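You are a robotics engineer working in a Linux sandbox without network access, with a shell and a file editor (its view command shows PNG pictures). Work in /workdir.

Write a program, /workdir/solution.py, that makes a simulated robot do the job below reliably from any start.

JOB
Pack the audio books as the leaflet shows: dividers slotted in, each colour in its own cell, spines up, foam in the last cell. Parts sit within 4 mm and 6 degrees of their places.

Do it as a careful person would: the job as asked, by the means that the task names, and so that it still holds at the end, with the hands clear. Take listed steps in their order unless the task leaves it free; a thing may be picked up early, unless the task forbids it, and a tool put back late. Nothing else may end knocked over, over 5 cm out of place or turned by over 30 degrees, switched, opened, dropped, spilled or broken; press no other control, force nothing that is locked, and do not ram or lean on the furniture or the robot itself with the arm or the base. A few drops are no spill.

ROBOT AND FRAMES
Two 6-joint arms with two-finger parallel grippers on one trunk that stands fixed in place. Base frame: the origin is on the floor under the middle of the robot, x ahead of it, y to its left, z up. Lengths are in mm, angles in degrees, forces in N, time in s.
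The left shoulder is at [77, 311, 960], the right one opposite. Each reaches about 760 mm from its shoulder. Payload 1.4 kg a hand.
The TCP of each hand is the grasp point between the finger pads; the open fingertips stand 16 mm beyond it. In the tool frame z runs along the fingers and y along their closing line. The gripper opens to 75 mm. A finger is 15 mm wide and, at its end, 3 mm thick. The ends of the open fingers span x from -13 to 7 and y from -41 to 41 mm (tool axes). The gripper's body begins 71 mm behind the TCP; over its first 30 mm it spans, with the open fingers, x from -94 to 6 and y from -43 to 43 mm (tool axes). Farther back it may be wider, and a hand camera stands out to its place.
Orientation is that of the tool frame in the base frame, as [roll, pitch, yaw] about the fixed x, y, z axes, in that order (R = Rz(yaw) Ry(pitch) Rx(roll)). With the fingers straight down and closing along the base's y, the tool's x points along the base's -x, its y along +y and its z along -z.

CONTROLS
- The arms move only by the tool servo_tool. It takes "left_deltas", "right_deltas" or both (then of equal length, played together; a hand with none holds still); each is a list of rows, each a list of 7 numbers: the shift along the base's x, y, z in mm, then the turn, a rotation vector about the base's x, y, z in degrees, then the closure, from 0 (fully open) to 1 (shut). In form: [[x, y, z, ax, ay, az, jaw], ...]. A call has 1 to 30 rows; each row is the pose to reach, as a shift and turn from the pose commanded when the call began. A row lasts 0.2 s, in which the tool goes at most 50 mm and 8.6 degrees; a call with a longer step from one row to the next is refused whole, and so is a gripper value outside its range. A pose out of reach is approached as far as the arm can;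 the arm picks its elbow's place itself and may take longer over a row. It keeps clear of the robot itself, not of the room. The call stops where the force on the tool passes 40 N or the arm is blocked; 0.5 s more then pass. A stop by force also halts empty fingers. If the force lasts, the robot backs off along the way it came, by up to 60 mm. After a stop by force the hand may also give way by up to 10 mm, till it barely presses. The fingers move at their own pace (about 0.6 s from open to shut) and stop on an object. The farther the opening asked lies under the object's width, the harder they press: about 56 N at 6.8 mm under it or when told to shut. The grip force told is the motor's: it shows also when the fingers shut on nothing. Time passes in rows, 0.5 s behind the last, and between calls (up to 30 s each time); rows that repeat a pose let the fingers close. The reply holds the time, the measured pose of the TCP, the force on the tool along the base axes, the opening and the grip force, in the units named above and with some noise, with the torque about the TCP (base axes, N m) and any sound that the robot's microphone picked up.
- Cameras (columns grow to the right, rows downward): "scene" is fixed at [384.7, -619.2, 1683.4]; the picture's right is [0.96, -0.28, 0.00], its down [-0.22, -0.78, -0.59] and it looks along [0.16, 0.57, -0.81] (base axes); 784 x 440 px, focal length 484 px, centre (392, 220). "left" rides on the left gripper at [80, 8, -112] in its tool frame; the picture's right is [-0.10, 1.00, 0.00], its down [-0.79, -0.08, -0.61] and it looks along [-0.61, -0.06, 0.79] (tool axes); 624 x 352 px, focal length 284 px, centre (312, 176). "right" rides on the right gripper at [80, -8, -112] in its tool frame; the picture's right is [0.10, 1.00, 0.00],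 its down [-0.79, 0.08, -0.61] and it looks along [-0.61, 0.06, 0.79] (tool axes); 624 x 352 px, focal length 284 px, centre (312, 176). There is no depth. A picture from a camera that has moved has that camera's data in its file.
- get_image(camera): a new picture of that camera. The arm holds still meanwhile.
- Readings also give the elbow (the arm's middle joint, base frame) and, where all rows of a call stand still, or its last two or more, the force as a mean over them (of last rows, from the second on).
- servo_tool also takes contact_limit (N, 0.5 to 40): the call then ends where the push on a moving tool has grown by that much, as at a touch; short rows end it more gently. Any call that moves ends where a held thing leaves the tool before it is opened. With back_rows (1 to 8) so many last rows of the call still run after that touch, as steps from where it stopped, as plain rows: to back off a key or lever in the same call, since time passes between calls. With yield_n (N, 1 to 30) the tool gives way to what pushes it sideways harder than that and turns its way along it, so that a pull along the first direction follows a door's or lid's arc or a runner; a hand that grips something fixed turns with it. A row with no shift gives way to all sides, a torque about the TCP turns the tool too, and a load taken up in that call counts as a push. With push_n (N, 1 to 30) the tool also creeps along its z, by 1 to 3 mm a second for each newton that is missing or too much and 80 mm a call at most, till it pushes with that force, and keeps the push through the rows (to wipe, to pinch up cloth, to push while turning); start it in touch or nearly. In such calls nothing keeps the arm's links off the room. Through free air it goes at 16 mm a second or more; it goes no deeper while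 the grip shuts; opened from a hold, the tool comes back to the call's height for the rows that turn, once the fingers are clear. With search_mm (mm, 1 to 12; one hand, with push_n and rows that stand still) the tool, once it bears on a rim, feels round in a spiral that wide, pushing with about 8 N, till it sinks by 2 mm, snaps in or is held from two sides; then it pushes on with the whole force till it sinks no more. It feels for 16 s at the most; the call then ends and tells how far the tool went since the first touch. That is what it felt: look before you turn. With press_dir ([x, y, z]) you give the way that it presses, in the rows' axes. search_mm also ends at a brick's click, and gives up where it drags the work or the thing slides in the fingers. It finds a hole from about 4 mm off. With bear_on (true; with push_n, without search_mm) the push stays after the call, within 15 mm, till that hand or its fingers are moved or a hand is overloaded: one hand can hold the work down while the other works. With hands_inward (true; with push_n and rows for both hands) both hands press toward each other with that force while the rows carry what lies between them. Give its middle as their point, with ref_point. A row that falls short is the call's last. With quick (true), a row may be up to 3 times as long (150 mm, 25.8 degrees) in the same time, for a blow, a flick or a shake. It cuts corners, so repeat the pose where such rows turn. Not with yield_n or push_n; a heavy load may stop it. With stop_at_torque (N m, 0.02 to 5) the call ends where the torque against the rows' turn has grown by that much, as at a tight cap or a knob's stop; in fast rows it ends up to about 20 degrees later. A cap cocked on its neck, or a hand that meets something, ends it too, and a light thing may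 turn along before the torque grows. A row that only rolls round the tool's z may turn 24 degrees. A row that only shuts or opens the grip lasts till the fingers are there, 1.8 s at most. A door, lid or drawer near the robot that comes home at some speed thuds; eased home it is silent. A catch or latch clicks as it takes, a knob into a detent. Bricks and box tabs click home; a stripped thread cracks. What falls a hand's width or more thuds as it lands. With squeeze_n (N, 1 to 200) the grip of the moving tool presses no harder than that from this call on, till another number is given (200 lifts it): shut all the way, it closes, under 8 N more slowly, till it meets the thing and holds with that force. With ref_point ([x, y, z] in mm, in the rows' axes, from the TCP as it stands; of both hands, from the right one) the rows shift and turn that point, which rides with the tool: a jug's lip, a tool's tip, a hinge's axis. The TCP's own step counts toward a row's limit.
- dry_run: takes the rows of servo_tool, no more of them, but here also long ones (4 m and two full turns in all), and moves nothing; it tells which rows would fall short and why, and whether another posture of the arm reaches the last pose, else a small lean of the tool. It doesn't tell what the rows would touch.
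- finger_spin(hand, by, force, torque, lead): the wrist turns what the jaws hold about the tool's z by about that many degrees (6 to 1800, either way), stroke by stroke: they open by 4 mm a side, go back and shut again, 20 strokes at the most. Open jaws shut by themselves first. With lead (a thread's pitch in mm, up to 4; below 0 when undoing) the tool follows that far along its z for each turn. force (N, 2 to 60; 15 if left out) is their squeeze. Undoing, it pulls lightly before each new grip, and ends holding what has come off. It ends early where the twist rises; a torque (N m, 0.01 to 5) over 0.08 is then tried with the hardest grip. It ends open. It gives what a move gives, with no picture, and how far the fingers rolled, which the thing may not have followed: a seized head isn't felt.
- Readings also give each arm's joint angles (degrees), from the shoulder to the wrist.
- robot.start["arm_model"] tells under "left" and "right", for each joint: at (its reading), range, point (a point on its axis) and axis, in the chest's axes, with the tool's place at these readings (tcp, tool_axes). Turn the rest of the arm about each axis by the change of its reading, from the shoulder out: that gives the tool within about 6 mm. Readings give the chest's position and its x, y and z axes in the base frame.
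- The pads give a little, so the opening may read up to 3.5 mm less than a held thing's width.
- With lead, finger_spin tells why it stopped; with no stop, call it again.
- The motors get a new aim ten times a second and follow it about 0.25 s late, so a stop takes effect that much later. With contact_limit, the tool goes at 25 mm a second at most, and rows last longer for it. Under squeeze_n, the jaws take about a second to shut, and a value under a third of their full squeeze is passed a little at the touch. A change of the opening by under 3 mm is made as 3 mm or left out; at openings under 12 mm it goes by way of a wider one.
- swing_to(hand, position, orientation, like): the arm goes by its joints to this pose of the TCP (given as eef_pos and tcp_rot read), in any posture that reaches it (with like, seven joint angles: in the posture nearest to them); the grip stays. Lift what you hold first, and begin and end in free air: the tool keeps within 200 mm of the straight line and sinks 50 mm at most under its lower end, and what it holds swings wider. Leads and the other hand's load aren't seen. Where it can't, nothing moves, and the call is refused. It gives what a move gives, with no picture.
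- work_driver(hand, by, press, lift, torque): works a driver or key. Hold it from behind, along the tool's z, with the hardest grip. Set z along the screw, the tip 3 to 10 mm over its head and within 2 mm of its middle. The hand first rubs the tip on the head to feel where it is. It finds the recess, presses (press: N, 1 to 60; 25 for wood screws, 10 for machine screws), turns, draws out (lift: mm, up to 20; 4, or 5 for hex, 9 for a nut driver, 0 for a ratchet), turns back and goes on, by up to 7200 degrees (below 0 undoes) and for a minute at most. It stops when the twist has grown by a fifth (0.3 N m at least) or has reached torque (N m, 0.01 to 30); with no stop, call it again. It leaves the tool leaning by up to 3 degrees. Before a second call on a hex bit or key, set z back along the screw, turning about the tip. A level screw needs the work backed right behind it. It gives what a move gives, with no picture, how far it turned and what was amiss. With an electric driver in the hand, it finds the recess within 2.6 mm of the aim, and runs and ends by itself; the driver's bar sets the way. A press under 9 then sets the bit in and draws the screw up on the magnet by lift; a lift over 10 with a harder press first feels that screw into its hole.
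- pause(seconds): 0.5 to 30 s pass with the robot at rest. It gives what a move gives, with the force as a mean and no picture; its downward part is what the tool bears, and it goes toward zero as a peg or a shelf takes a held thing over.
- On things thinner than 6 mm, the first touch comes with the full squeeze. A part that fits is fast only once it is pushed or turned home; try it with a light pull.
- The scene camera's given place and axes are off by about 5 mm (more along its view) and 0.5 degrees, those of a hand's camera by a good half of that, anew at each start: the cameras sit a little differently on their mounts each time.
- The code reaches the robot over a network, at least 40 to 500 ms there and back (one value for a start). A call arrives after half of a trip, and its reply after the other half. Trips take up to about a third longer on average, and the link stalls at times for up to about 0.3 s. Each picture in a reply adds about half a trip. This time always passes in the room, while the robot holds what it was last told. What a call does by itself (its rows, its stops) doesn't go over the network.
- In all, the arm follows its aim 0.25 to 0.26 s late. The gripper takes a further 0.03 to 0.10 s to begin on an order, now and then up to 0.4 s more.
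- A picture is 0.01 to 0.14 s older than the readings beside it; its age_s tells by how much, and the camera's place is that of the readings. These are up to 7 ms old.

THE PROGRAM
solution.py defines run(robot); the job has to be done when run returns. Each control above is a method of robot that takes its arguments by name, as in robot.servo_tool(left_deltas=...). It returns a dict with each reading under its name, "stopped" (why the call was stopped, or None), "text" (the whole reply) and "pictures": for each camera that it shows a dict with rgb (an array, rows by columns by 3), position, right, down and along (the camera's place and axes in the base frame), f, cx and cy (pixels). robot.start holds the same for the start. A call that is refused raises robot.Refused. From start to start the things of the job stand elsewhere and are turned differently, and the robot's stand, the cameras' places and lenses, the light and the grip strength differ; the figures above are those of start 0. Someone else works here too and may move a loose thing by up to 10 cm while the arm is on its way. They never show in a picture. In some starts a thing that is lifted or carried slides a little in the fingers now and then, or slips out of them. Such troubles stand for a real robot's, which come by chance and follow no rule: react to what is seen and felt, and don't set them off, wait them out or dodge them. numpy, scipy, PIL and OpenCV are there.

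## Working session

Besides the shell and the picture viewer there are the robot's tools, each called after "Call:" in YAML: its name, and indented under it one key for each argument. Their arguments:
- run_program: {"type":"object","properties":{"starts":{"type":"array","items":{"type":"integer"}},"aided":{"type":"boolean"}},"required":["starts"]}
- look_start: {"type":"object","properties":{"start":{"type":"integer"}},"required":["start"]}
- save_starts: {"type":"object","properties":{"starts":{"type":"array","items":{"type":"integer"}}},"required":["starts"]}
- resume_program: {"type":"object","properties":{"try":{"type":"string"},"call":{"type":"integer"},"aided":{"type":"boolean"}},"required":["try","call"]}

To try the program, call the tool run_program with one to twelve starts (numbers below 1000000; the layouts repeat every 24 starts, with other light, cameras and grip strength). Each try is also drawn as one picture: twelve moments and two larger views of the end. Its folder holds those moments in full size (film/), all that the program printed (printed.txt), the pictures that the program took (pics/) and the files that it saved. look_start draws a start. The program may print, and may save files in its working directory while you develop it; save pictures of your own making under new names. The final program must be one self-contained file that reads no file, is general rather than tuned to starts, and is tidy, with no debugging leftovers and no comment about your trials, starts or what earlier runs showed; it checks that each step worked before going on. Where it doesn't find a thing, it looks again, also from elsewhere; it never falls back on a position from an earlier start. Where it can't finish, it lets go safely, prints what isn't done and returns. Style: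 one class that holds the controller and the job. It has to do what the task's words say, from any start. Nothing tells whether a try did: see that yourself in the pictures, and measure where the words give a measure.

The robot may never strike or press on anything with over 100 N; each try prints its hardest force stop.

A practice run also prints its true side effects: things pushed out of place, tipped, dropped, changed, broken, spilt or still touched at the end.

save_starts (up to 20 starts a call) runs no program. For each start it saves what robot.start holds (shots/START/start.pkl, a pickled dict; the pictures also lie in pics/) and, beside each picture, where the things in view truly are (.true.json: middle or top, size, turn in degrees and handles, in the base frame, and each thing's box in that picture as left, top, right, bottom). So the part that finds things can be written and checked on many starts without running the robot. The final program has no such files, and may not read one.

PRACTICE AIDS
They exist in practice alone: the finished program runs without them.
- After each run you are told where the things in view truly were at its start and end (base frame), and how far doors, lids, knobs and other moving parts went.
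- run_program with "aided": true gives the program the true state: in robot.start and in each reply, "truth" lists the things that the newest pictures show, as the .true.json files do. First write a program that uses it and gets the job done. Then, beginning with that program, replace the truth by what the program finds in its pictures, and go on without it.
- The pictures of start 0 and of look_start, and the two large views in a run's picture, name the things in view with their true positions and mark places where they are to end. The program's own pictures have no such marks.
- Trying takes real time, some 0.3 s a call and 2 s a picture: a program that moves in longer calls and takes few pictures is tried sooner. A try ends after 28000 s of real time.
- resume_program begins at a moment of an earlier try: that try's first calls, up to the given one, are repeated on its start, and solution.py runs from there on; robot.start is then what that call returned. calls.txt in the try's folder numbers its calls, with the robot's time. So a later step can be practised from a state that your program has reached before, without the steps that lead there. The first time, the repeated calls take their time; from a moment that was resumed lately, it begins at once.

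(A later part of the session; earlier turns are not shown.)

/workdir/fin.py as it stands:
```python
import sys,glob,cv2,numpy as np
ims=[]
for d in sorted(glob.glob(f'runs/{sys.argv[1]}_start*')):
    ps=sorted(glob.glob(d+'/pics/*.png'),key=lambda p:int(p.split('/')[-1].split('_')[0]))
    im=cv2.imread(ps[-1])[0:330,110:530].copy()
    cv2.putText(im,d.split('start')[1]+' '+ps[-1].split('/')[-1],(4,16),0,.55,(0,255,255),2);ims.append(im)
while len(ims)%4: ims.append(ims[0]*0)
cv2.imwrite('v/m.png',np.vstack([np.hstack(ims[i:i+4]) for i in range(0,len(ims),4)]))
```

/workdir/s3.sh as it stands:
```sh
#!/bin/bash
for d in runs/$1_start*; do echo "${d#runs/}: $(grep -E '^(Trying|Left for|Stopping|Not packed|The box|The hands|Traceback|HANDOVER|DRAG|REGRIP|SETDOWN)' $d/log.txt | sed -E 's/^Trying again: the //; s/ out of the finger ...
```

Call:
run_program:
  starts: [564,565,566,567,568,569,570,571,572,573,574,575]

```text
start 564: the program ran to its end; ended at 1118 s after 526 calls; force stops 0; side effects: none; picture: runs/057_start564/film.png
truly, at the start (base frame, mm): cassette box middle [582.0, 74.0, 768.0], turned -94.0 degrees; comb divider middle [395.0, 442.0, 770.0], turned 0.0 degrees; cross divider middle [395.0, 482.0, 770.0], turned 0.0 degrees; cross divider middle [395.0, -282.0, 770.0], turned 0.0 degrees; cross divider middle [395.0, -322.0, 770.0], turned 0.0 degrees; boxed cassette middle [329.0, -155.0, 781.0], turned -90.0 degrees; boxed cassette middle [461.0, 395.0, 781.0], turned -90.0 degrees; boxed cassette middle [461.0, -235.0, 781.0], turned -90.0 degrees; boxed cassette middle [461.0, 355.0, 781.0], turned -90.0 degrees; boxed cassette middle [329.0, -195.0, 781.0], turned -90.0 degrees; boxed cassette middle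 [329.0, 395.0, 781.0], turned -90.0 degrees; boxed cassette middle [329.0, -235.0, 781.0], turned -90.0 degrees; boxed cassette middle [461.0, 315.0, 781.0], turned -90.0 degrees; boxed cassette middle [329.0, 355.0, 781.0], turned -90.0 degrees; boxed cassette middle [461.0, -155.0, 781.0], turned -90.0 degrees; boxed cassette middle [329.0, -115.0, 781.0], turned -90.0 degrees
truly, at the end (base frame, mm): cassette box middle [403.0, 22.0, 768.0], turned -88.0 degrees; comb divider middle [404.0, 22.0, 773.0], turned -88.0 degrees; cross divider middle [404.0, 22.0, 773.0], turned 2.0 degrees; cross divider middle [404.0, -20.0, 773.0], turned 2.0 degrees; boxed cassette middle [459.0, 94.0, 784.0], turned -88.0 degrees; boxed cassette middle [460.0, 76.0, 784.0], turned -88.0 degrees; boxed cassette middle [461.0, 54.0, 784.0], turned -88.0 degrees; boxed cassette middle [462.0, 34.0, 784.0], turned -88.0 degrees; boxed cassette middle [462.0, 13.0, 784.0], turned -88.0 degrees; boxed cassette middle [461.0, -6.0, 784.0], turned -88.0 degrees; boxed cassette middle [464.0, -29.0, 784.0], turned -88.0 degrees; boxed cassette middle [463.0, -47.0, 784.0], turned -88.0 degrees; boxed cassette middle [347.0, 71.0, 784.0], turned -88.0 degrees; boxed cassette middle [343.0, 90.0, 784.0], turned -88.0 degrees; boxed cassette middle [345.0, 30.0, 784.0], turned -88.0 degrees; boxed cassette middle [344.0, 51.0, 784.0], turned -88.0 degrees

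start 565: the program ran to its end; ended at 1089 s after 546 calls; force stops 0; side effects: none; picture: runs/057_start565/film.png
truly, at the start (base frame, mm): cassette box middle [621.0, 90.0, 768.0], turned 93.0 degrees; comb divider middle [495.0, 442.0, 770.0], turned 0.0 degrees; cross divider middle [495.0, 482.0, 770.0], turned 0.0 degrees; cross divider middle [495.0, -282.0, 770.0], turned 0.0 degrees; cross divider middle [495.0, -322.0, 770.0], turned 0.0 degrees; boxed cassette middle [429.0, -155.0, 781.0], turned -90.0 degrees; boxed cassette middle [561.0, 395.0, 781.0], turned -90.0 degrees; boxed cassette middle [561.0, -235.0, 781.0], turned -90.0 degrees; boxed cassette middle [561.0, 355.0, 781.0], turned -90.0 degrees; boxed cassette middle [429.0, -195.0, 781.0], turned -90.0 degrees; boxed cassette middle [429.0, 395.0, 781.0], turned -90.0 degrees; boxed cassette middle [429.0, -235.0, 781.0], turned -90.0 degrees; boxed cassette middle [561.0, 315.0, 781.0], turned -90.0 degrees; boxed cassette middle [429.0, 355.0, 781.0], turned -90.0 degrees; boxed cassette middle [561.0, -155.0, 781.0], turned -90.0 degrees; boxed cassette middle [429.0, -115.0, 781.0], turned -90.0 degrees
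truly, at the end (base frame, mm): cassette box middle [455.0, 23.0, 768.0], turned 92.0 degrees; comb divider middle [453.0, 23.0, 773.0], turned -88.0 degrees; boxed cassette middle [399.0, -49.0, 784.0], turned -88.0 degrees; boxed cassette middle [397.0, -31.0, 784.0], turned -88.0 degrees; boxed cassette middle [398.0, -8.0, 784.0], turned -88.0 degrees; boxed cassette middle [397.0, 11.0, 784.0], turned -88.0 degrees; boxed cassette middle [396.0, 32.0, 784.0], turned -88.0 degrees; boxed cassette middle [394.0, 52.0, 784.0], turned -88.0 degrees; boxed cassette middle [394.0, 74.0, 784.0], turned -88.0 degrees; boxed cassette middle [393.0, 91.0, 784.0], turned -88.0 degrees; boxed cassette middle [513.0, -26.0, 784.0], turned -88.0 degrees; boxed cassette middle [514.0, -45.0, 784.0], turned -88.0 degrees; boxed cassette middle [511.0, 16.0, 784.0], turned -88.0 degrees; boxed cassette middle [512.0, -5.0, 784.0], turned -88.0 degrees; boxed cassette middle [511.0, 56.0, 784.0], turned -88.0 degrees; boxed cassette middle [510.0, 37.0, 784.0], turned -88.0 degrees

start 566: the program ran to its end; ended at 1177 s after 543 calls; force stops 0; side effects: none; picture: runs/057_start566/film.png
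truly, at the start (base frame, mm): cassette box middle [618.0, 27.0, 768.0], turned 28.0 degrees; comb divider middle [445.0, 392.0, 770.0], turned 0.0 degrees; cross divider middle [445.0, 432.0, 770.0], turned 0.0 degrees; cross divider middle [445.0, -332.0, 770.0], turned 0.0 degrees; cross divider middle [445.0, -372.0, 770.0], turned 0.0 degrees; boxed cassette middle [379.0, -205.0, 781.0], turned -90.0 degrees; boxed cassette middle [511.0, 345.0, 781.0], turned -90.0 degrees; boxed cassette middle [511.0, -285.0, 781.0], turned -90.0 degrees; boxed cassette middle [511.0, 305.0, 781.0], turned -90.0 degrees; boxed cassette middle [379.0, -245.0, 781.0], turned -90.0 degrees; boxed cassette middle [379.0, 345.0, 781.0], turned -90.0 degrees; boxed cassette middle [379.0, -285.0, 781.0], turned -90.0 degrees; boxed cassette middle [511.0, 265.0, 781.0], turned -90.0 degrees; boxed cassette middle [379.0, 305.0, 781.0], turned -90.0 degrees; boxed cassette middle [511.0, -205.0, 781.0], turned -90.0 degrees; boxed cassette middle [379.0, -165.0, 781.0], turned -90.0 degrees
truly, at the end (base frame, mm): cassette box middle [421.0, 1.0, 768.0], turned 90.0 degrees; comb divider middle [419.0, 2.0, 773.0], turned -90.0 degrees; boxed cassette middle [361.0, -70.0, 784.0], turned -90.0 degrees; boxed cassette middle [363.0, -50.0, 784.0], turned -90.0 degrees; boxed cassette middle [362.0, -30.0, 784.0], turned -90.0 degrees; boxed cassette middle [362.0, -10.0, 784.0], turned -90.0 degrees; boxed cassette middle [362.0, 11.0, 784.0], turned -90.0 degrees; boxed cassette middle [363.0, 31.0, 784.0], turned -90.0 degrees; boxed cassette middle [362.0, 53.0, 784.0], turned -90.0 degrees; boxed cassette middle [363.0, 72.0, 784.0], turned -90.0 degrees; boxed cassette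 middle [477.0, -50.0, 784.0], turned -90.0 degrees; boxed cassette middle [477.0, -70.0, 784.0], turned -90.0 degrees; boxed cassette middle [479.0, -9.0, 784.0], turned -90.0 degrees; boxed cassette middle [476.0, -29.0, 784.0], turned -90.0 degrees; boxed cassette middle [478.0, 31.0, 784.0], turned -90.0 degrees; boxed cassette middle [479.0, 11.0, 784.0], turned -90.0 degrees

start 567: the program ran to its end; ended at 1266 s after 626 calls; force stops 1, the hardest at 40 N; side effects: none; picture: runs/057_start567/film.png
truly, at the start (base frame, mm): cassette box middle [619.0, 56.0, 768.0], turned -81.0 degrees; comb divider middle [495.0, 442.0, 770.0], turned 0.0 degrees; cross divider middle [495.0, 482.0, 770.0], turned 0.0 degrees; cross divider middle [495.0, -282.0, 770.0], turned 0.0 degrees; cross divider middle [495.0, -322.0, 770.0], turned 0.0 degrees; boxed cassette middle [429.0, -155.0, 781.0], turned -90.0 degrees; boxed cassette middle [561.0, 395.0, 781.0], turned -90.0 degrees; boxed cassette middle [561.0, -235.0, 781.0], turned -90.0 degrees; boxed cassette middle [561.0, 355.0, 781.0], turned -90.0 degrees; boxed cassette middle [429.0, -195.0, 781.0], turned -90.0 degrees; boxed cassette middle [429.0, 395.0, 781.0], turned -90.0 degrees; boxed cassette middle [429.0, -235.0, 781.0], turned -90.0 degrees; boxed cassette middle [561.0, 315.0, 781.0], turned -90.0 degrees; boxed cassette middle [429.0, 355.0, 781.0], turned -90.0 degrees; boxed cassette middle [561.0, -155.0, 781.0], turned -90.0 degrees; boxed cassette middle [429.0, -115.0, 781.0], turned -90.0 degrees
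truly, at the end (base frame, mm): cassette box middle [461.0, 19.0, 768.0], turned -89.0 degrees; comb divider middle [462.0, 18.0, 773.0], turned -88.0 degrees; cross divider middle [461.0, 18.0, 773.0], turned 1.0 degrees; cross divider middle [462.0, -23.0, 773.0], turned 1.0 degrees; boxed cassette middle [518.0, 91.0, 784.0], turned -89.0 degrees; boxed cassette middle [518.0, 72.0, 784.0], turned -89.0 degrees; boxed cassette middle [519.0, 51.0, 784.0], turned -89.0 degrees; boxed cassette middle [520.0, 30.0, 784.0], turned -88.0 degrees; boxed cassette middle [518.0, 8.0, 784.0], turned -88.0 degrees; boxed cassette middle [521.0, -11.0, 784.0], turned -89.0 degrees; boxed cassette middle [522.0, -32.0, 784.0], turned -89.0 degrees; boxed cassette middle [522.0, -51.0, 784.0], turned -89.0 degrees; boxed cassette middle [404.0, 68.0, 784.0], turned -89.0 degrees; boxed cassette middle [402.0, 87.0, 784.0], turned -89.0 degrees; boxed cassette middle [404.0, 27.0, 784.0], turned -89.0 degrees; boxed cassette middle [405.0, 48.0, 784.0], turned -89.0 degrees

start 568: the program ran to its end; ended at 1459 s after 617 calls; force stops 0; side effects: none; picture: runs/057_start568/film.png
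truly, at the start (base frame, mm): cassette box middle [616.0, 43.0, 768.0], turned -87.0 degrees; comb divider middle [495.0, 442.0, 770.0], turned 0.0 degrees; cross divider middle [495.0, 482.0, 770.0], turned 0.0 degrees; cross divider middle [495.0, -282.0, 770.0], turned 0.0 degrees; cross divider middle [495.0, -322.0, 770.0], turned 0.0 degrees; boxed cassette middle [429.0, -155.0, 781.0], turned -90.0 degrees; boxed cassette middle [561.0, 395.0, 781.0], turned -90.0 degrees; boxed cassette middle [561.0, -235.0, 781.0], turned -90.0 degrees; boxed cassette middle [561.0, 355.0, 781.0], turned -90.0 degrees; boxed cassette middle [429.0, -195.0, 781.0], turned -90.0 degrees; boxed cassette middle [429.0, 395.0, 781.0], turned -90.0 degrees; boxed cassette middle [429.0, -235.0, 781.0], turned -90.0 degrees; boxed cassette middle [561.0, 315.0, 781.0], turned -90.0 degrees; boxed cassette middle [429.0, 355.0, 781.0], turned -90.0 degrees; boxed cassette middle [561.0, -155.0, 781.0], turned -90.0 degrees; boxed cassette middle [429.0, -115.0, 781.0], turned -90.0 degrees
truly, at the end (base frame, mm): cassette box middle [453.0, 19.0, 768.0], turned -90.0 degrees; comb divider middle [454.0, 18.0, 773.0], turned -89.0 degrees; cross divider middle [454.0, 18.0, 773.0], turned 0.0 degrees; cross divider middle [454.0, -23.0, 773.0], turned 0.0 degrees; boxed cassette middle [512.0, 90.0, 784.0], turned -90.0 degrees; boxed cassette middle [511.0, 71.0, 784.0], turned -90.0 degrees; boxed cassette middle [511.0, 50.0, 784.0], turned -90.0 degrees; boxed cassette middle [513.0, 28.0, 784.0], turned -90.0 degrees; boxed cassette middle [510.0, 8.0, 784.0], turned -90.0 degrees; boxed cassette middle [512.0, -13.0, 784.0], turned -90.0 degrees; boxed cassette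 middle [513.0, -34.0, 784.0], turned -89.0 degrees; boxed cassette middle [511.0, -52.0, 784.0], turned -90.0 degrees; boxed cassette middle [396.0, 70.0, 784.0], turned -90.0 degrees; boxed cassette middle [394.0, 89.0, 784.0], turned -90.0 degrees; boxed cassette middle [395.0, 28.0, 784.0], turned -90.0 degrees; boxed cassette middle [395.0, 48.0, 784.0], turned -91.0 degrees

start 569: the program ran to its end; ended at 1140 s after 557 calls; force stops 0; side effects: none; picture: runs/057_start569/film.png
truly, at the start (base frame, mm): cassette box middle [630.0, 28.0, 768.0], turned 167.0 degrees; comb divider middle [495.0, 392.0, 770.0], turned 0.0 degrees; cross divider middle [495.0, 432.0, 770.0], turned 0.0 degrees; cross divider middle [495.0, -332.0, 770.0], turned 0.0 degrees; cross divider middle [495.0, -372.0, 770.0], turned 0.0 degrees; boxed cassette middle [429.0, -205.0, 781.0], turned -90.0 degrees; boxed cassette middle [561.0, 345.0, 781.0], turned -90.0 degrees; boxed cassette middle [561.0, -285.0, 781.0], turned -90.0 degrees; boxed cassette middle [561.0, 305.0, 781.0], turned -90.0 degrees; boxed cassette middle [429.0, -245.0, 781.0], turned -90.0 degrees; boxed cassette middle [429.0, 345.0, 781.0], turned -90.0 degrees; boxed cassette middle [429.0, -285.0, 781.0], turned -90.0 degrees; boxed cassette middle [561.0, 265.0, 781.0], turned -90.0 degrees; boxed cassette middle [429.0, 305.0, 781.0], turned -90.0 degrees; boxed cassette middle [561.0, -205.0, 781.0], turned -90.0 degrees; boxed cassette middle [429.0, -165.0, 781.0], turned -90.0 degrees
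truly, at the end (base frame, mm): cassette box middle [452.0, -1.0, 768.0], turned 91.0 degrees; comb divider middle [451.0, 0.0, 773.0], turned -89.0 degrees; cross divider middle [452.0, 0.0, 773.0], turned 1.0 degrees; cross divider middle [451.0, -41.0, 773.0], turned 1.0 degrees; boxed cassette middle [394.0, -72.0, 784.0], turned -89.0 degrees; boxed cassette middle [393.0, -52.0, 784.0], turned -89.0 degrees; boxed cassette middle [393.0, -31.0, 784.0], turned -90.0 degrees; boxed cassette middle [394.0, -11.0, 784.0], turned -90.0 degrees; boxed cassette middle [393.0, 10.0, 784.0], turned -89.0 degrees; boxed cassette middle [394.0, 30.0, 784.0], turned -90.0 degrees; boxed cassette middle [394.0, 51.0, 784.0], turned -90.0 degrees; boxed cassette middle [394.0, 69.0, 784.0], turned -89.0 degrees; boxed cassette middle [510.0, -51.0, 784.0], turned -89.0 degrees; boxed cassette middle [510.0, -72.0, 784.0], turned -89.0 degrees; boxed cassette middle [510.0, -10.0, 784.0], turned -89.0 degrees; boxed cassette middle [509.0, -29.0, 784.0], turned -89.0 degrees

start 570: the program ran to its end; ended at 1007 s after 531 calls; force stops 0; side effects: none; picture: runs/057_start570/film.png
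truly, at the start (base frame, mm): cassette box middle [599.0, 6.0, 768.0], turned -100.0 degrees; comb divider middle [445.0, 392.0, 770.0], turned 0.0 degrees; cross divider middle [445.0, 432.0, 770.0], turned 0.0 degrees; cross divider middle [445.0, -332.0, 770.0], turned 0.0 degrees; cross divider middle [445.0, -372.0, 770.0], turned 0.0 degrees; boxed cassette middle [379.0, -205.0, 781.0], turned -90.0 degrees; boxed cassette middle [511.0, 345.0, 781.0], turned -90.0 degrees; boxed cassette middle [511.0, -285.0, 781.0], turned -90.0 degrees; boxed cassette middle [511.0, 305.0, 781.0], turned -90.0 degrees; boxed cassette middle [379.0, -245.0, 781.0], turned -90.0 degrees; boxed cassette middle [379.0, 345.0, 781.0], turned -90.0 degrees; boxed cassette middle [379.0, -285.0, 781.0], turned -90.0 degrees; boxed cassette middle [511.0, 265.0, 781.0], turned -90.0 degrees; boxed cassette middle [379.0, 305.0, 781.0], turned -90.0 degrees; boxed cassette middle [511.0, -205.0, 781.0], turned -90.0 degrees; boxed cassette middle [379.0, -165.0, 781.0], turned -90.0 degrees
truly, at the end (base frame, mm): cassette box middle [419.0, 4.0, 768.0], turned -90.0 degrees; comb divider middle [421.0, 4.0, 773.0], turned -90.0 degrees; cross divider middle [419.0, 4.0, 773.0], turned 0.0 degrees; cross divider middle [419.0, -38.0, 773.0], turned 0.0 degrees; boxed cassette middle [477.0, 75.0, 784.0], turned -90.0 degrees; boxed cassette middle [478.0, 56.0, 784.0], turned -90.0 degrees; boxed cassette middle [477.0, 34.0, 784.0], turned -90.0 degrees; boxed cassette middle [478.0, 15.0, 784.0], turned -90.0 degrees; boxed cassette middle [478.0, -7.0, 784.0], turned -90.0 degrees; boxed cassette middle [479.0, -27.0, 784.0], turned -90.0 degrees; boxed cassette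 middle [477.0, -49.0, 784.0], turned -90.0 degrees; boxed cassette middle [478.0, -67.0, 784.0], turned -90.0 degrees; boxed cassette middle [364.0, 55.0, 784.0], turned -90.0 degrees; boxed cassette middle [361.0, 74.0, 784.0], turned -90.0 degrees; boxed cassette middle [361.0, 14.0, 784.0], turned -90.0 degrees; boxed cassette middle [363.0, 34.0, 784.0], turned -89.0 degrees

start 571: the program ran to its end; ended at 1172 s after 593 calls; force stops 0; side effects: none; picture: runs/057_start571/film.png
truly, at the start (base frame, mm): cassette box middle [598.0, 53.0, 768.0], turned 79.0 degrees; comb divider middle [445.0, 442.0, 770.0], turned 0.0 degrees; cross divider middle [445.0, 482.0, 770.0], turned 0.0 degrees; cross divider middle [445.0, -282.0, 770.0], turned 0.0 degrees; cross divider middle [445.0, -322.0, 770.0], turned 0.0 degrees; boxed cassette middle [379.0, -155.0, 781.0], turned -90.0 degrees; boxed cassette middle [511.0, 395.0, 781.0], turned -90.0 degrees; boxed cassette middle [511.0, -235.0, 781.0], turned -90.0 degrees; boxed cassette middle [511.0, 355.0, 781.0], turned -90.0 degrees; boxed cassette middle [379.0, -195.0, 781.0], turned -90.0 degrees; boxed cassette middle [379.0, 395.0, 781.0], turned -90.0 degrees; boxed cassette middle [379.0, -235.0, 781.0], turned -90.0 degrees; boxed cassette middle [511.0, 315.0, 781.0], turned -90.0 degrees; boxed cassette middle [379.0, 355.0, 781.0], turned -90.0 degrees; boxed cassette middle [511.0, -155.0, 781.0], turned -90.0 degrees; boxed cassette middle [379.0, -115.0, 781.0], turned -90.0 degrees
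truly, at the end (base frame, mm): cassette box middle [418.0, 20.0, 768.0], turned 90.0 degrees; comb divider middle [416.0, 20.0, 773.0], turned -90.0 degrees; cross divider middle [417.0, 62.0, 773.0], turned 0.0 degrees; cross divider middle [417.0, 20.0, 773.0], turned 0.0 degrees; cross divider middle [416.0, -20.0, 773.0], turned 0.0 degrees; boxed cassette middle [359.0, -51.0, 784.0], turned -90.0 degrees; boxed cassette middle [359.0, -31.0, 784.0], turned -90.0 degrees; boxed cassette middle [359.0, -10.0, 784.0], turned -90.0 degrees; boxed cassette middle [359.0, 10.0, 784.0], turned -90.0 degrees; boxed cassette middle [359.0, 30.0, 784.0], turned -90.0 degrees; boxed cassette middle [359.0, 51.0, 784.0], turned -90.0 degrees; boxed cassette middle [359.0, 72.0, 784.0], turned -90.0 degrees; boxed cassette middle [359.0, 90.0, 784.0], turned -90.0 degrees; boxed cassette middle [474.0, -30.0, 784.0], turned -90.0 degrees; boxed cassette middle [475.0, -50.0, 784.0], turned -90.0 degrees; boxed cassette middle [476.0, 11.0, 784.0], turned -90.0 degrees

start 572: the program ran to its end; ended at 1262 s after 571 calls; force stops 0; side effects: none; picture: runs/057_start572/film.png
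truly, at the start (base frame, mm): cassette box middle [611.0, 52.0, 768.0], turned -90.0 degrees; comb divider middle [495.0, 442.0, 770.0], turned 0.0 degrees; cross divider middle [495.0, 482.0, 770.0], turned 0.0 degrees; cross divider middle [495.0, -282.0, 770.0], turned 0.0 degrees; cross divider middle [495.0, -322.0, 770.0], turned 0.0 degrees; boxed cassette middle [429.0, -155.0, 781.0], turned -90.0 degrees; boxed cassette middle [561.0, 395.0, 781.0], turned -90.0 degrees; boxed cassette middle [561.0, -235.0, 781.0], turned -90.0 degrees; boxed cassette middle [561.0, 355.0, 781.0], turned -90.0 degrees; boxed cassette middle [429.0, -195.0, 781.0], turned -90.0 degrees; boxed cassette middle [429.0, 395.0, 781.0], turned -90.0 degrees; boxed cassette middle [429.0, -235.0, 781.0], turned -90.0 degrees; boxed cassette middle [561.0, 315.0, 781.0], turned -90.0 degrees; boxed cassette middle [429.0, 355.0, 781.0], turned -90.0 degrees; boxed cassette middle [561.0, -155.0, 781.0], turned -90.0 degrees; boxed cassette middle [429.0, -115.0, 781.0], turned -90.0 degrees
truly, at the end (base frame, mm): cassette box middle [451.0, 21.0, 768.0], turned -89.0 degrees; comb divider middle [452.0, 21.0, 773.0], turned -90.0 degrees; cross divider middle [452.0, 21.0, 773.0], turned 0.0 degrees; cross divider middle [453.0, -21.0, 773.0], turned 1.0 degrees; boxed cassette middle [508.0, 91.0, 784.0], turned -90.0 degrees; boxed cassette middle [510.0, 73.0, 784.0], turned -89.0 degrees; boxed cassette middle [510.0, 51.0, 784.0], turned -89.0 degrees; boxed cassette middle [510.0, 31.0, 784.0], turned -90.0 degrees; boxed cassette middle [510.0, 10.0, 784.0], turned -89.0 degrees; boxed cassette middle [511.0, -10.0, 784.0], turned -89.0 degrees; boxed cassette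 middle [509.0, -32.0, 784.0], turned -90.0 degrees; boxed cassette middle [509.0, -50.0, 784.0], turned -90.0 degrees; boxed cassette middle [395.0, 71.0, 784.0], turned -90.0 degrees; boxed cassette middle [393.0, 91.0, 784.0], turned -90.0 degrees; boxed cassette middle [395.0, 30.0, 784.0], turned -90.0 degrees; boxed cassette middle [394.0, 49.0, 784.0], turned -89.0 degrees

start 573: the program ran to its end; ended at 1518 s after 689 calls; force stops 0; side effects: none; picture: runs/057_start573/film.png
truly, at the start (base frame, mm): cassette box middle [608.0, 68.0, 768.0], turned -168.0 degrees; comb divider middle [495.0, 442.0, 770.0], turned 0.0 degrees; cross divider middle [495.0, 482.0, 770.0], turned 0.0 degrees; cross divider middle [495.0, -282.0, 770.0], turned 0.0 degrees; cross divider middle [495.0, -322.0, 770.0], turned 0.0 degrees; boxed cassette middle [429.0, -155.0, 781.0], turned -90.0 degrees; boxed cassette middle [561.0, 395.0, 781.0], turned -90.0 degrees; boxed cassette middle [561.0, -235.0, 781.0], turned -90.0 degrees; boxed cassette middle [561.0, 355.0, 781.0], turned -90.0 degrees; boxed cassette middle [429.0, -195.0, 781.0], turned -90.0 degrees; boxed cassette middle [429.0, 395.0, 781.0], turned -90.0 degrees; boxed cassette middle [429.0, -235.0, 781.0], turned -90.0 degrees; boxed cassette middle [561.0, 315.0, 781.0], turned -90.0 degrees; boxed cassette middle [429.0, 355.0, 781.0], turned -90.0 degrees; boxed cassette middle [561.0, -155.0, 781.0], turned -90.0 degrees; boxed cassette middle [429.0, -115.0, 781.0], turned -90.0 degrees
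truly, at the end (base frame, mm): cassette box middle [450.0, 19.0, 768.0], turned -89.0 degrees; comb divider middle [451.0, 19.0, 773.0], turned -89.0 degrees; cross divider middle [450.0, 19.0, 773.0], turned 1.0 degrees; cross divider middle [451.0, -23.0, 773.0], turned 1.0 degrees; boxed cassette middle [507.0, 90.0, 784.0], turned -89.0 degrees; boxed cassette middle [508.0, 72.0, 784.0], turned -88.0 degrees; boxed cassette middle [508.0, 50.0, 784.0], turned -89.0 degrees; boxed cassette middle [509.0, 32.0, 784.0], turned -88.0 degrees; boxed cassette middle [509.0, 9.0, 784.0], turned -89.0 degrees; boxed cassette middle [509.0, -9.0, 784.0], turned -89.0 degrees; boxed cassette middle [509.0, -32.0, 784.0], turned -89.0 degrees; boxed cassette middle [510.0, -51.0, 784.0], turned -89.0 degrees; boxed cassette middle [394.0, 68.0, 784.0], turned -89.0 degrees; boxed cassette middle [393.0, 88.0, 784.0], turned -89.0 degrees; boxed cassette middle [393.0, 29.0, 784.0], turned -89.0 degrees; boxed cassette middle [392.0, 47.0, 784.0], turned -89.0 degrees

start 574: the program ran to its end; ended at 1306 s after 593 calls; force stops 0; side effects: none; picture: runs/057_start574/film.png
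truly, at the start (base frame, mm): cassette box middle [601.0, 18.0, 768.0], turned -109.0 degrees; comb divider middle [495.0, 392.0, 770.0], turned 0.0 degrees; cross divider middle [495.0, 432.0, 770.0], turned 0.0 degrees; cross divider middle [495.0, -332.0, 770.0], turned 0.0 degrees; cross divider middle [495.0, -372.0, 770.0], turned 0.0 degrees; boxed cassette middle [429.0, -205.0, 781.0], turned -90.0 degrees; boxed cassette middle [561.0, 345.0, 781.0], turned -90.0 degrees; boxed cassette middle [561.0, -285.0, 781.0], turned -90.0 degrees; boxed cassette middle [561.0, 305.0, 781.0], turned -90.0 degrees; boxed cassette middle [429.0, -245.0, 781.0], turned -90.0 degrees; boxed cassette middle [429.0, 345.0, 781.0], turned -90.0 degrees; boxed cassette middle [429.0, -285.0, 781.0], turned -90.0 degrees; boxed cassette middle [561.0, 265.0, 781.0], turned -90.0 degrees; boxed cassette middle [429.0, 305.0, 781.0], turned -90.0 degrees; boxed cassette middle [561.0, -205.0, 781.0], turned -90.0 degrees; boxed cassette middle [429.0, -165.0, 781.0], turned -90.0 degrees
truly, at the end (base frame, mm): cassette box middle [448.0, 9.0, 768.0], turned -90.0 degrees; comb divider middle [448.0, 10.0, 773.0], turned -90.0 degrees; cross divider middle [447.0, 8.0, 773.0], turned 0.0 degrees; cross divider middle [448.0, -33.0, 773.0], turned 0.0 degrees; boxed cassette middle [507.0, 79.0, 784.0], turned -91.0 degrees; boxed cassette middle [507.0, 60.0, 784.0], turned -91.0 degrees; boxed cassette middle [507.0, 38.0, 784.0], turned -91.0 degrees; boxed cassette middle [506.0, 18.0, 784.0], turned -90.0 degrees; boxed cassette middle [505.0, -2.0, 784.0], turned -91.0 degrees; boxed cassette middle [505.0, -23.0, 784.0], turned -91.0 degrees; boxed cassette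 middle [507.0, -44.0, 784.0], turned -91.0 degrees; boxed cassette middle [506.0, -62.0, 784.0], turned -90.0 degrees; boxed cassette middle [390.0, 60.0, 784.0], turned -91.0 degrees; boxed cassette middle [391.0, 81.0, 784.0], turned -90.0 degrees; boxed cassette middle [390.0, 19.0, 784.0], turned -91.0 degrees; boxed cassette middle [391.0, 38.0, 784.0], turned -91.0 degrees

start 575: the program ran to its end; ended at 1252 s after 567 calls; force stops 0; side effects: none; picture: runs/057_start575/film.png
truly, at the start (base frame, mm): cassette box middle [671.0, 73.0, 768.0], turned -77.0 degrees; comb divider middle [495.0, 442.0, 770.0], turned 0.0 degrees; cross divider middle [495.0, 482.0, 770.0], turned 0.0 degrees; cross divider middle [495.0, -282.0, 770.0], turned 0.0 degrees; cross divider middle [495.0, -322.0, 770.0], turned 0.0 degrees; boxed cassette middle [429.0, -155.0, 781.0], turned -90.0 degrees; boxed cassette middle [561.0, 395.0, 781.0], turned -90.0 degrees; boxed cassette middle [561.0, -235.0, 781.0], turned -90.0 degrees; boxed cassette middle [561.0, 355.0, 781.0], turned -90.0 degrees; boxed cassette middle [429.0, -195.0, 781.0], turned -90.0 degrees; boxed cassette middle [429.0, 395.0, 781.0], turned -90.0 degrees; boxed cassette middle [429.0, -235.0, 781.0], turned -90.0 degrees; boxed cassette middle [561.0, 315.0, 781.0], turned -90.0 degrees; boxed cassette middle [429.0, 355.0, 781.0], turned -90.0 degrees; boxed cassette middle [561.0, -155.0, 781.0], turned -90.0 degrees; boxed cassette middle [429.0, -115.0, 781.0], turned -90.0 degrees
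truly, at the end (base frame, mm): cassette box middle [451.0, 23.0, 768.0], turned -89.0 degrees; comb divider middle [452.0, 23.0, 773.0], turned -89.0 degrees; cross divider middle [452.0, 23.0, 773.0], turned 1.0 degrees; cross divider middle [452.0, -19.0, 773.0], turned 1.0 degrees; boxed cassette middle [507.0, 94.0, 784.0], turned -89.0 degrees; boxed cassette middle [509.0, 75.0, 784.0], turned -89.0 degrees; boxed cassette middle [508.0, 54.0, 784.0], turned -89.0 degrees; boxed cassette middle [510.0, 35.0, 784.0], turned -89.0 degrees; boxed cassette middle [510.0, 10.0, 784.0], turned -89.0 degrees; boxed cassette middle [511.0, -7.0, 784.0], turned -89.0 degrees; boxed cassette middle [510.0, -28.0, 784.0], turned -89.0 degrees; boxed cassette middle [511.0, -46.0, 784.0], turned -89.0 degrees; boxed cassette middle [393.0, 73.0, 784.0], turned -89.0 degrees; boxed cassette middle [392.0, 92.0, 784.0], turned -89.0 degrees; boxed cassette middle [394.0, 31.0, 784.0], turned -89.0 degrees; boxed cassette middle [394.0, 51.0, 784.0], turned -89.0 degrees
```

```bash
cd /workdir && ./s3.sh 057; grep -B6 -A4 "force" runs/057_start567/log.txt | grep -v "      fit" | cut -c1-220 | head -30; python3 fin.py 057
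```

```text
057_start564: OK;
057_start565: OK;
057_start566: OK;
057_start567: cross divider isn't where it was;yellow caught on the rim;white isn't where it was;left hand ran into something;OK;
057_start568: box isn't where it was;left hand doesn't get to its place;green caught on the rim;OK;
057_start569: purple slipped;OK;
057_start570: OK;
057_start571: comb divider has slid between the fingers;REGRIP comb;comb divider has slid between the fingers;REGRIP comb;foam isn't where it was;foam caught on the rim;OK;
057_start572: SETDOWN foam;OK;
057_start573: purple slipped;Left for later: the purple isn't found;purple isn't where it was;2 fingers don't get down to the purple;SETDOWN foam;OK;
057_start574: orange caught on the rim;orange has slid between the fingers;SETDOWN orange;OK;
057_start575: SETDOWN foam;OK;
INSPECT purple cassette m=0.82 [ 0.6 -1.3 -0.2 -1.1 -0.1 -0.1] True #577
GRIP foam left at=[-20.    0.   67.5] tilt=24 lean=0 roll=0 open=53 serves=True cost=24 #577
      try [-1.9 -0.2 -2.  -0.4  0.3  0.4] [ 2.5  0.3  8.7  0.8 -0.8  0.4]
   closed 19.4
   !! call 583 1158.0 stopped in row 14 (left hand): the force on the tool passed its limit at 40 N (the readings are from after the stop); the commanded pose is now the measured one [[615.5, 247.9, 902.5]]
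Trying again: the left hand ran into something
```

View /workdir/v/m.png

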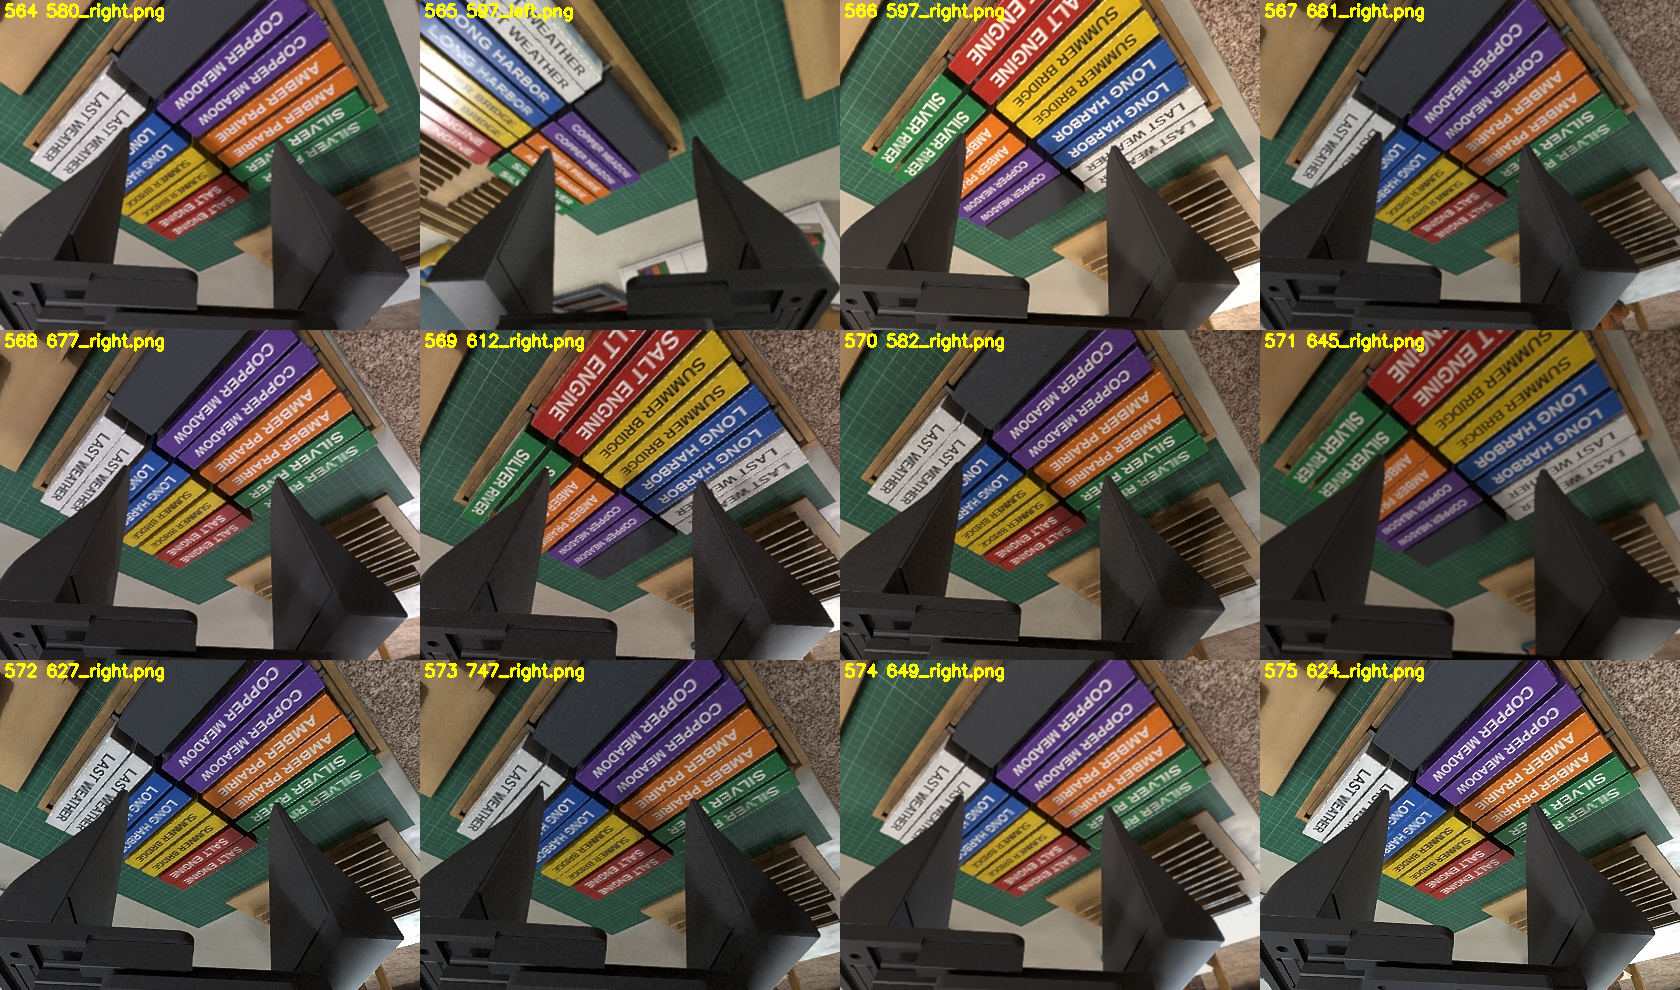

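```bash
cd /workdir && grep -v "      " runs/057_start573/log.txt | grep -E "^(GRIP purple|Trying|Left|FOUND|SEARCH|INSPECT purple|   !!)" | cut -c1-190; grep -B3 -A14 "isn't where it was" runs/057_start567/log.txt | grep -v "try" | cut -c1-130 | head -50
```

```text
GRIP purple cassette left at=[ 0.   0.  68.5] tilt=5 lean=0 roll=0 open=36 serves=True cost=5 #467
   !! call 474 912.7 stopped in row 11 (left hand): the held thing left the tool; the commanded pose is now the measured one [[426.2, 275.4, 890.7]]
Trying again: the purple cassette slipped out of the fingers
SEARCH 1 purple cassette [427.4 273.7 822.2]
FOUND False 92 purple cassette [418.5 342.1 771.8 103.2   0.3   0.9] m=0.33
SEARCH 2 purple cassette [427.4 273.7 822.2]
FOUND False 72 purple cassette [398.  275.  758.4 -19.   -3.4   0.9] m=0.34
SEARCH 3 purple cassette [493.5 375.1  -0. ]
FOUND False 53 purple cassette [394.9 295.7 795.9 130.7   5.5   0.1] m=0.22
SEARCH 4 purple cassette [ 493.4 -216.    -0.1]
FOUND False -43 purple cassette [ 588.3 -405.9  754.2   41.8  -14.4  -74.5] m=0.32
SEARCH 5 purple cassette [449.2  18.9   0.8]
FOUND False -85 purple cassette [693.9 143.5 750.8  55.2 -44.  -75.6] m=0.30
SEARCH 6 purple cassette [683.5 375.1  -0. ]
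FOUND False 12 purple cassette [953.8 483.3 751.1 -60.1 -47.2  72.3] m=0.21
   !! call 520 1073.7 right hand out of reach, approached as far as the arm can: row 24 (row 24: the arm can't take that pose from this posture; short by 3.0 mm and 1.0 degrees) [[597.0, -32
SEARCH 7 purple cassette [ 683.4 -216.    -0.1]
FOUND False -63 purple cassette [ 888.9 -353.1  765.3  -75.7  -17.1   52. ] m=nan
SEARCH 8 purple cassette [639.2  18.9   0.8]
FOUND False 59 purple cassette [730.8  64.  748.9  36.9 -39.1 -84.2] m=0.05
SEARCH 9 purple cassette [427.4 273.7 822.2]
FOUND False 77 purple cassette [394.8 277.9 753.5 -16.   -0.8   2.4] m=0.22
Left for later: the purple cassette isn't found
GRIP purple cassette left at=[ 0.   0.  68.5] tilt=5 lean=0 roll=0 open=36 serves=True cost=5 #542
Trying again: the purple cassette isn't where it was
SEARCH 10 purple cassette [413.2 316.  746.3]
FOUND True 340 purple cassette [394.5 272.9 754.3 -32.9  -0.5   0.1] m=0.52
GRIP purple cassette left at=[ 0.   0.  68.5] tilt=5 lean=0 roll=0 open=36 serves=True cost=5 #552
Trying again: the fingers don't get down to the purple cassette
SEARCH 11 purple cassette [394.3 272.8 754.4]
FOUND True 322 purple cassette [395.3 271.6 755.2 -28.   -0.3   0.9] m=0.48
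GRIP purple cassette left at=[ 0.   0.  68.5] tilt=5 lean=0 roll=0 open=36 serves=True cost=25 #567
Trying again: the fingers don't get down to the purple cassette
SEARCH 12 purple cassette [395.2 271.5 755. ]
FOUND True 328 purple cassette [395.6 274.2 746.7  -0.9   0.3   0.9] m=0.44
GRIP purple cassette left at=[ 0.  -1.6 66.4] tilt=5 lean=12 roll=0 open=40 serves=True cost=29 #582
INSPECT purple cassette m=0.84 [0.8 0.1 0.9 1.1 0.5 0.2] True #608
SEARCH 13 purple cassette [427.4 273.7 822.2]
FOUND True 271 purple cassette [414.7 319.8 745.8   2.9  -0.2   0.6] m=0.55
GRIP purple cassette left at=[ 0.   0.  68.5] tilt=5 lean=0 roll=0 open=36 serves=True cost=5 #615
INSPECT purple cassette m=0.96 [-0.1 -0.9 -0.8 -0.9  0.1  0. ] True #640
      fit 105 view 27 left rackx9 m=0.38 z=4.0
      fit 106 view 27 left rackx22 m=0.37 z=2.5
      fit 107 view 27 left rackx9 m=0.38 z=3.0
Trying again: the cross divider isn't where it was
      fit 108 view 28 left rackx21 m=0.45 z=5.6
      fit 109 view 29 left rackx21 m=0.38 z=3.2
      fit 110 view 30 left rackx21 m=0.37 z=4.0
      fit 111 view 30 left rackx21 m=0.38 z=3.0
      fit 112 view 30 left rackx21 m=0.38 z=5.2
SEARCH 1 cross divider [482.3 483.4 746.2]
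      fit 113 view 28 left crossx1 m=0.54 z=2.1
      fit 114 view 29 left crossx1 m=0.24 z=1.1
      fit 115 view 30 left crossx1 m=0.19 z=1.3
FOUND True 751 cross divider [482.8 482.3 748.1   3.6   1.1  -0.5] m=0.19
GRIP cross divider left at=[-68.    0.   46.8] tilt=8 lean=0 roll=0 open=22 serves=True cost=8 #99
      fit 116 view 31 left rackx9 m=0.41 z=2.8
--
INSPECT blue cassette m=0.53 [-1.4 -0.7  4.4 -0.2 -1.1  0.5] True #358
GRIP white cassette left at=[-20.    0.   69.5] tilt=24 lean=0 roll=0 open=36 serves=True cost=24 #358
      fit 340 view 134 left rackx5 m=0.42 z=2.7
Trying again: the white cassette isn't where it was
      fit 341 view 135 left rackx21 m=0.37 z=4.1
      fit 342 view 135 left rackx21 m=0.38 z=2.6
      fit 343 view 135 left rackx21 m=0.37 z=4.1
      fit 344 view 136 left rackx21 m=0.34 z=3.9
      fit 345 view 136 left rackx21 m=0.34 z=2.0
      fit 346 view 136 left rackx21 m=0.34 z=3.9
      fit 347 view 137 left rackx21 m=0.41 z=3.6
SEARCH 2 white cassette [550.7 315.2 746.5]
      fit 348 view 135 left cassettex1 m=0.48 z=0.9
      fit 349 view 136 left cassettex1 m=0.38 z=1.1
      fit 350 view 137 left cassettex1 m=0.34 z=0.6
FOUND True 671 white cassette [550.  320.7 748.3   6.   -0.1  -0.5] m=0.34
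GRIP white cassette left at=[-20.    0.   69.5] tilt=24 lean=0 roll=0 open=36 serves=True cost=24 #370
      fit 351 view 138 left rackx5 m=0.47 z=3.2
```

```bash
cd /workdir && cat src/e_box.py
```

```text
    # ------------------------------------------------------------ bringing the box within reach

    def work_place(self):
        """Between the racks, as near the robot and its middle as the room there allows."""
        left, right = (self.ground(rack) for rack in self.racks)
        spare = RACK_HALF[1] + BOX_HALF[1] + 18
        return np.array([max((left[0] + right[0]) / 2 - 45, 410), np.clip(0, right[1] + spare, left[1] - spare), 0])

    def box_route(self, goal):
        """Poses that take the box to the goal, clear of other things and no farther out than it stands."""
        start, count = self.ground(self.box), 4000
        shares = np.sort(self.random.uniform(size=(count, 2, 1)), axis=1)
        detours = self.random.normal(size=(count, 2, 3)) * (35, 30, 15) * np.linspace(0, 1.3, count)[:, None, None]
        nodes = [np.tile(start, (count, 1)), *(start + shares * (goal - start) + detours).swapaxes(0, 1),
                 np.tile(goal, (count, 1))]
        ways = np.concatenate([np.linspace(a, b, 8, axis=1) for a, b in zip(nodes, nodes[1:])], axis=1)
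        gaps = np.min([clearance(ways, BOX_HALF, self.ground(thing), footprint(thing.shape))
                       for thing in self.standing() if thing.parent is None and thing is not self.box], axis=0)
        turn = np.radians(ways[..., 2])
        extent = np.abs(np.cos(turn)) * BOX_HALF[0] + np.abs(np.sin(turn)) * BOX_HALF[1]
        far, near = ways[..., 0] + extent, ways[..., 0] - extent
        beyond = np.maximum(far - np.maximum(far[:, :1], far[:, -1:] + 40),
                            np.minimum(near[:, :1], near[:, -1:]) - near)
        lengths = np.linalg.norm(np.diff(ways, axis=1) * (1, 1, 2), axis=2)
        tolls = 1 + np.maximum(30 - gaps, 0) ** 2 / 50 + np.maximum(beyond, 0) ** 2 / 10
        best = np.sum(tolls[:, 1:] * lengths, axis=1).argmin()
        run = np.r_[0, np.cumsum(lengths[best])]
        marks = np.linspace(0, run[-1], int(run[-1] / 35) + 2)
        route = np.transpose([np.interp(marks, run, column) for column in ways[best].T])
        return [pose((x, y, TABLE), (0, 0, yaw)) for x, y, yaw in route]

    def wall_grip(self, poses):
        """The hand and its grip on a wall with which the box gets farthest along these poses."""
        middle = np.array(BOX_HALF) - (WALL + LINER) / 2
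        spots = [(x, side * middle[1], 0) for x in (-75, -25, 25, 75) for side in (-1, 1)]
        spots += [(side * middle[0], y, 90) for y in (-58, -20, 20, 58) for side in (-1, 1)]
        options = []
        for arm, (x, y, way), back in itertools.product(self.arms, spots, (0, 180)):
            for tilt in (10, 20, 30, 38, 45):
                grip = hand_pose((x, y, RIM - 24 + finger_drop(tilt)), way + back, tilt)
                if self.load(arm) or not self.reaches(arm, moved(poses[0] @ grip, (0, 0, 55))):
                    continue
                steps = len(list(itertools.takewhile(
                    lambda place: self.reaches(arm, moved(place @ grip, (0, 0, 25))), poses)))
                options.append((steps - tilt / 60 - np.hypot(x, y) / 100, steps, arm, grip))
        for _, steps, arm, grip in sorted(options, key=lambda option: -option[0])[:40]:
            hands = [place @ grip for place in poses[:steps]]
            swept = [apply(hand, hand_points(44)) for hand in hands[::2] + hands[-1:]]
            if (steps > 1 and self.room_for(np.vstack(swept), self.box) > 5
                    and self.can_run(arm, [moved(hands[0], (0, 0, 55)), *hands, moved(hands[-1], (0, 0, 55))])):
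                return arm, grip, steps
        return None

    def bring_box(self, leeway):
        """Slides the box to the work place, with as many grips as that takes and as its walls allow."""
        for _ in range(6):
            self.find_holders()
            if abs(self.ground(self.box)[2]) > 90 and self.label_side is None:
                self.reframe(self.box, pose(turn=(0, 0, 180)))
            goal = self.work_place()
            if np.all(np.abs(self.ground(self.box) - goal) < leeway):
                return
            poses = self.box_route(goal)
            choice = self.wall_grip(poses)
            if choice is None:
                return
            arm, grip, steps = choice
            self.park(self.other(arm))
            self.slide_box(arm, grip, poses[:steps])

    def slide_box(self, arm, grip, poses):
        self.travel(arm, moved(poses[0] @ grip, (0, 0, 55)), 44)
        self.check(self.snap(arm.camera), self.box)
        hand = self.frame(self.box) @ grip
        self.settle(arm, moved(hand, (0, 0, 34)), 3, 4)
        if self.glide(arm, [hand]) > 12 or not abs(self.close(arm) - WALL - LINER) < 4:
            self.lose(self.box)
            raise Trouble("the fingers missed the box's wall")
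        self.attach(self.box, arm)
        grip, middle = inverse(self.box.place), self.box.place[:3, 3]
        for place in poses[1:]:
            self.push(arm, place @ grip, 4, middle, tries=5 if place is poses[-1] else 1, pace=10)
        x, y, yaw = self.ground(self.box)
        self.reset(self.box, None, pose((x, y, TABLE), (0, 0, yaw)), STANDING * 7)
        self.drive(arm, [arm.reading])
        self.set_jaws(arm, 44)
        self.rise(arm, 60)
        view = self.look_from(arm, hand_pose((x - 90, y + arm.side * 40, TABLE + 215), -arm.side * 10, 12))
        self.check(view, self.box)

    def read_label(self):
        """Notes on which end of the box its grey label is: -1 for the one that faces the robot."""
        self.bring_box(leeway=(9, 9, 3))
        arm = self.arms[0]
        self.stand_by(self.other(arm))
        x, y, yaw = self.ground(self.box)
        view = self.look_from(arm, hand_pose((x - 120, y + 20, TABLE + 170), yaw, 8))
        self.check(view, self.box)
        warmth = []
        for ys in (np.linspace(-35, 35, 15), np.r_[-80:-58:3, 58:80:3]):
            points = [(-BOX_HALF[0], y, z) for y in ys for z in range(26, 40, 3)]
            pixels = project(view, apply(self.relative(self.box, arm.camera), points))
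            warmth.append(np.median(look_up(hue(view.rgb).sum(2)[None], pixels)))
        self.label_side = -1 if warmth[0] < warmth[1] - 0.2 else 1
```

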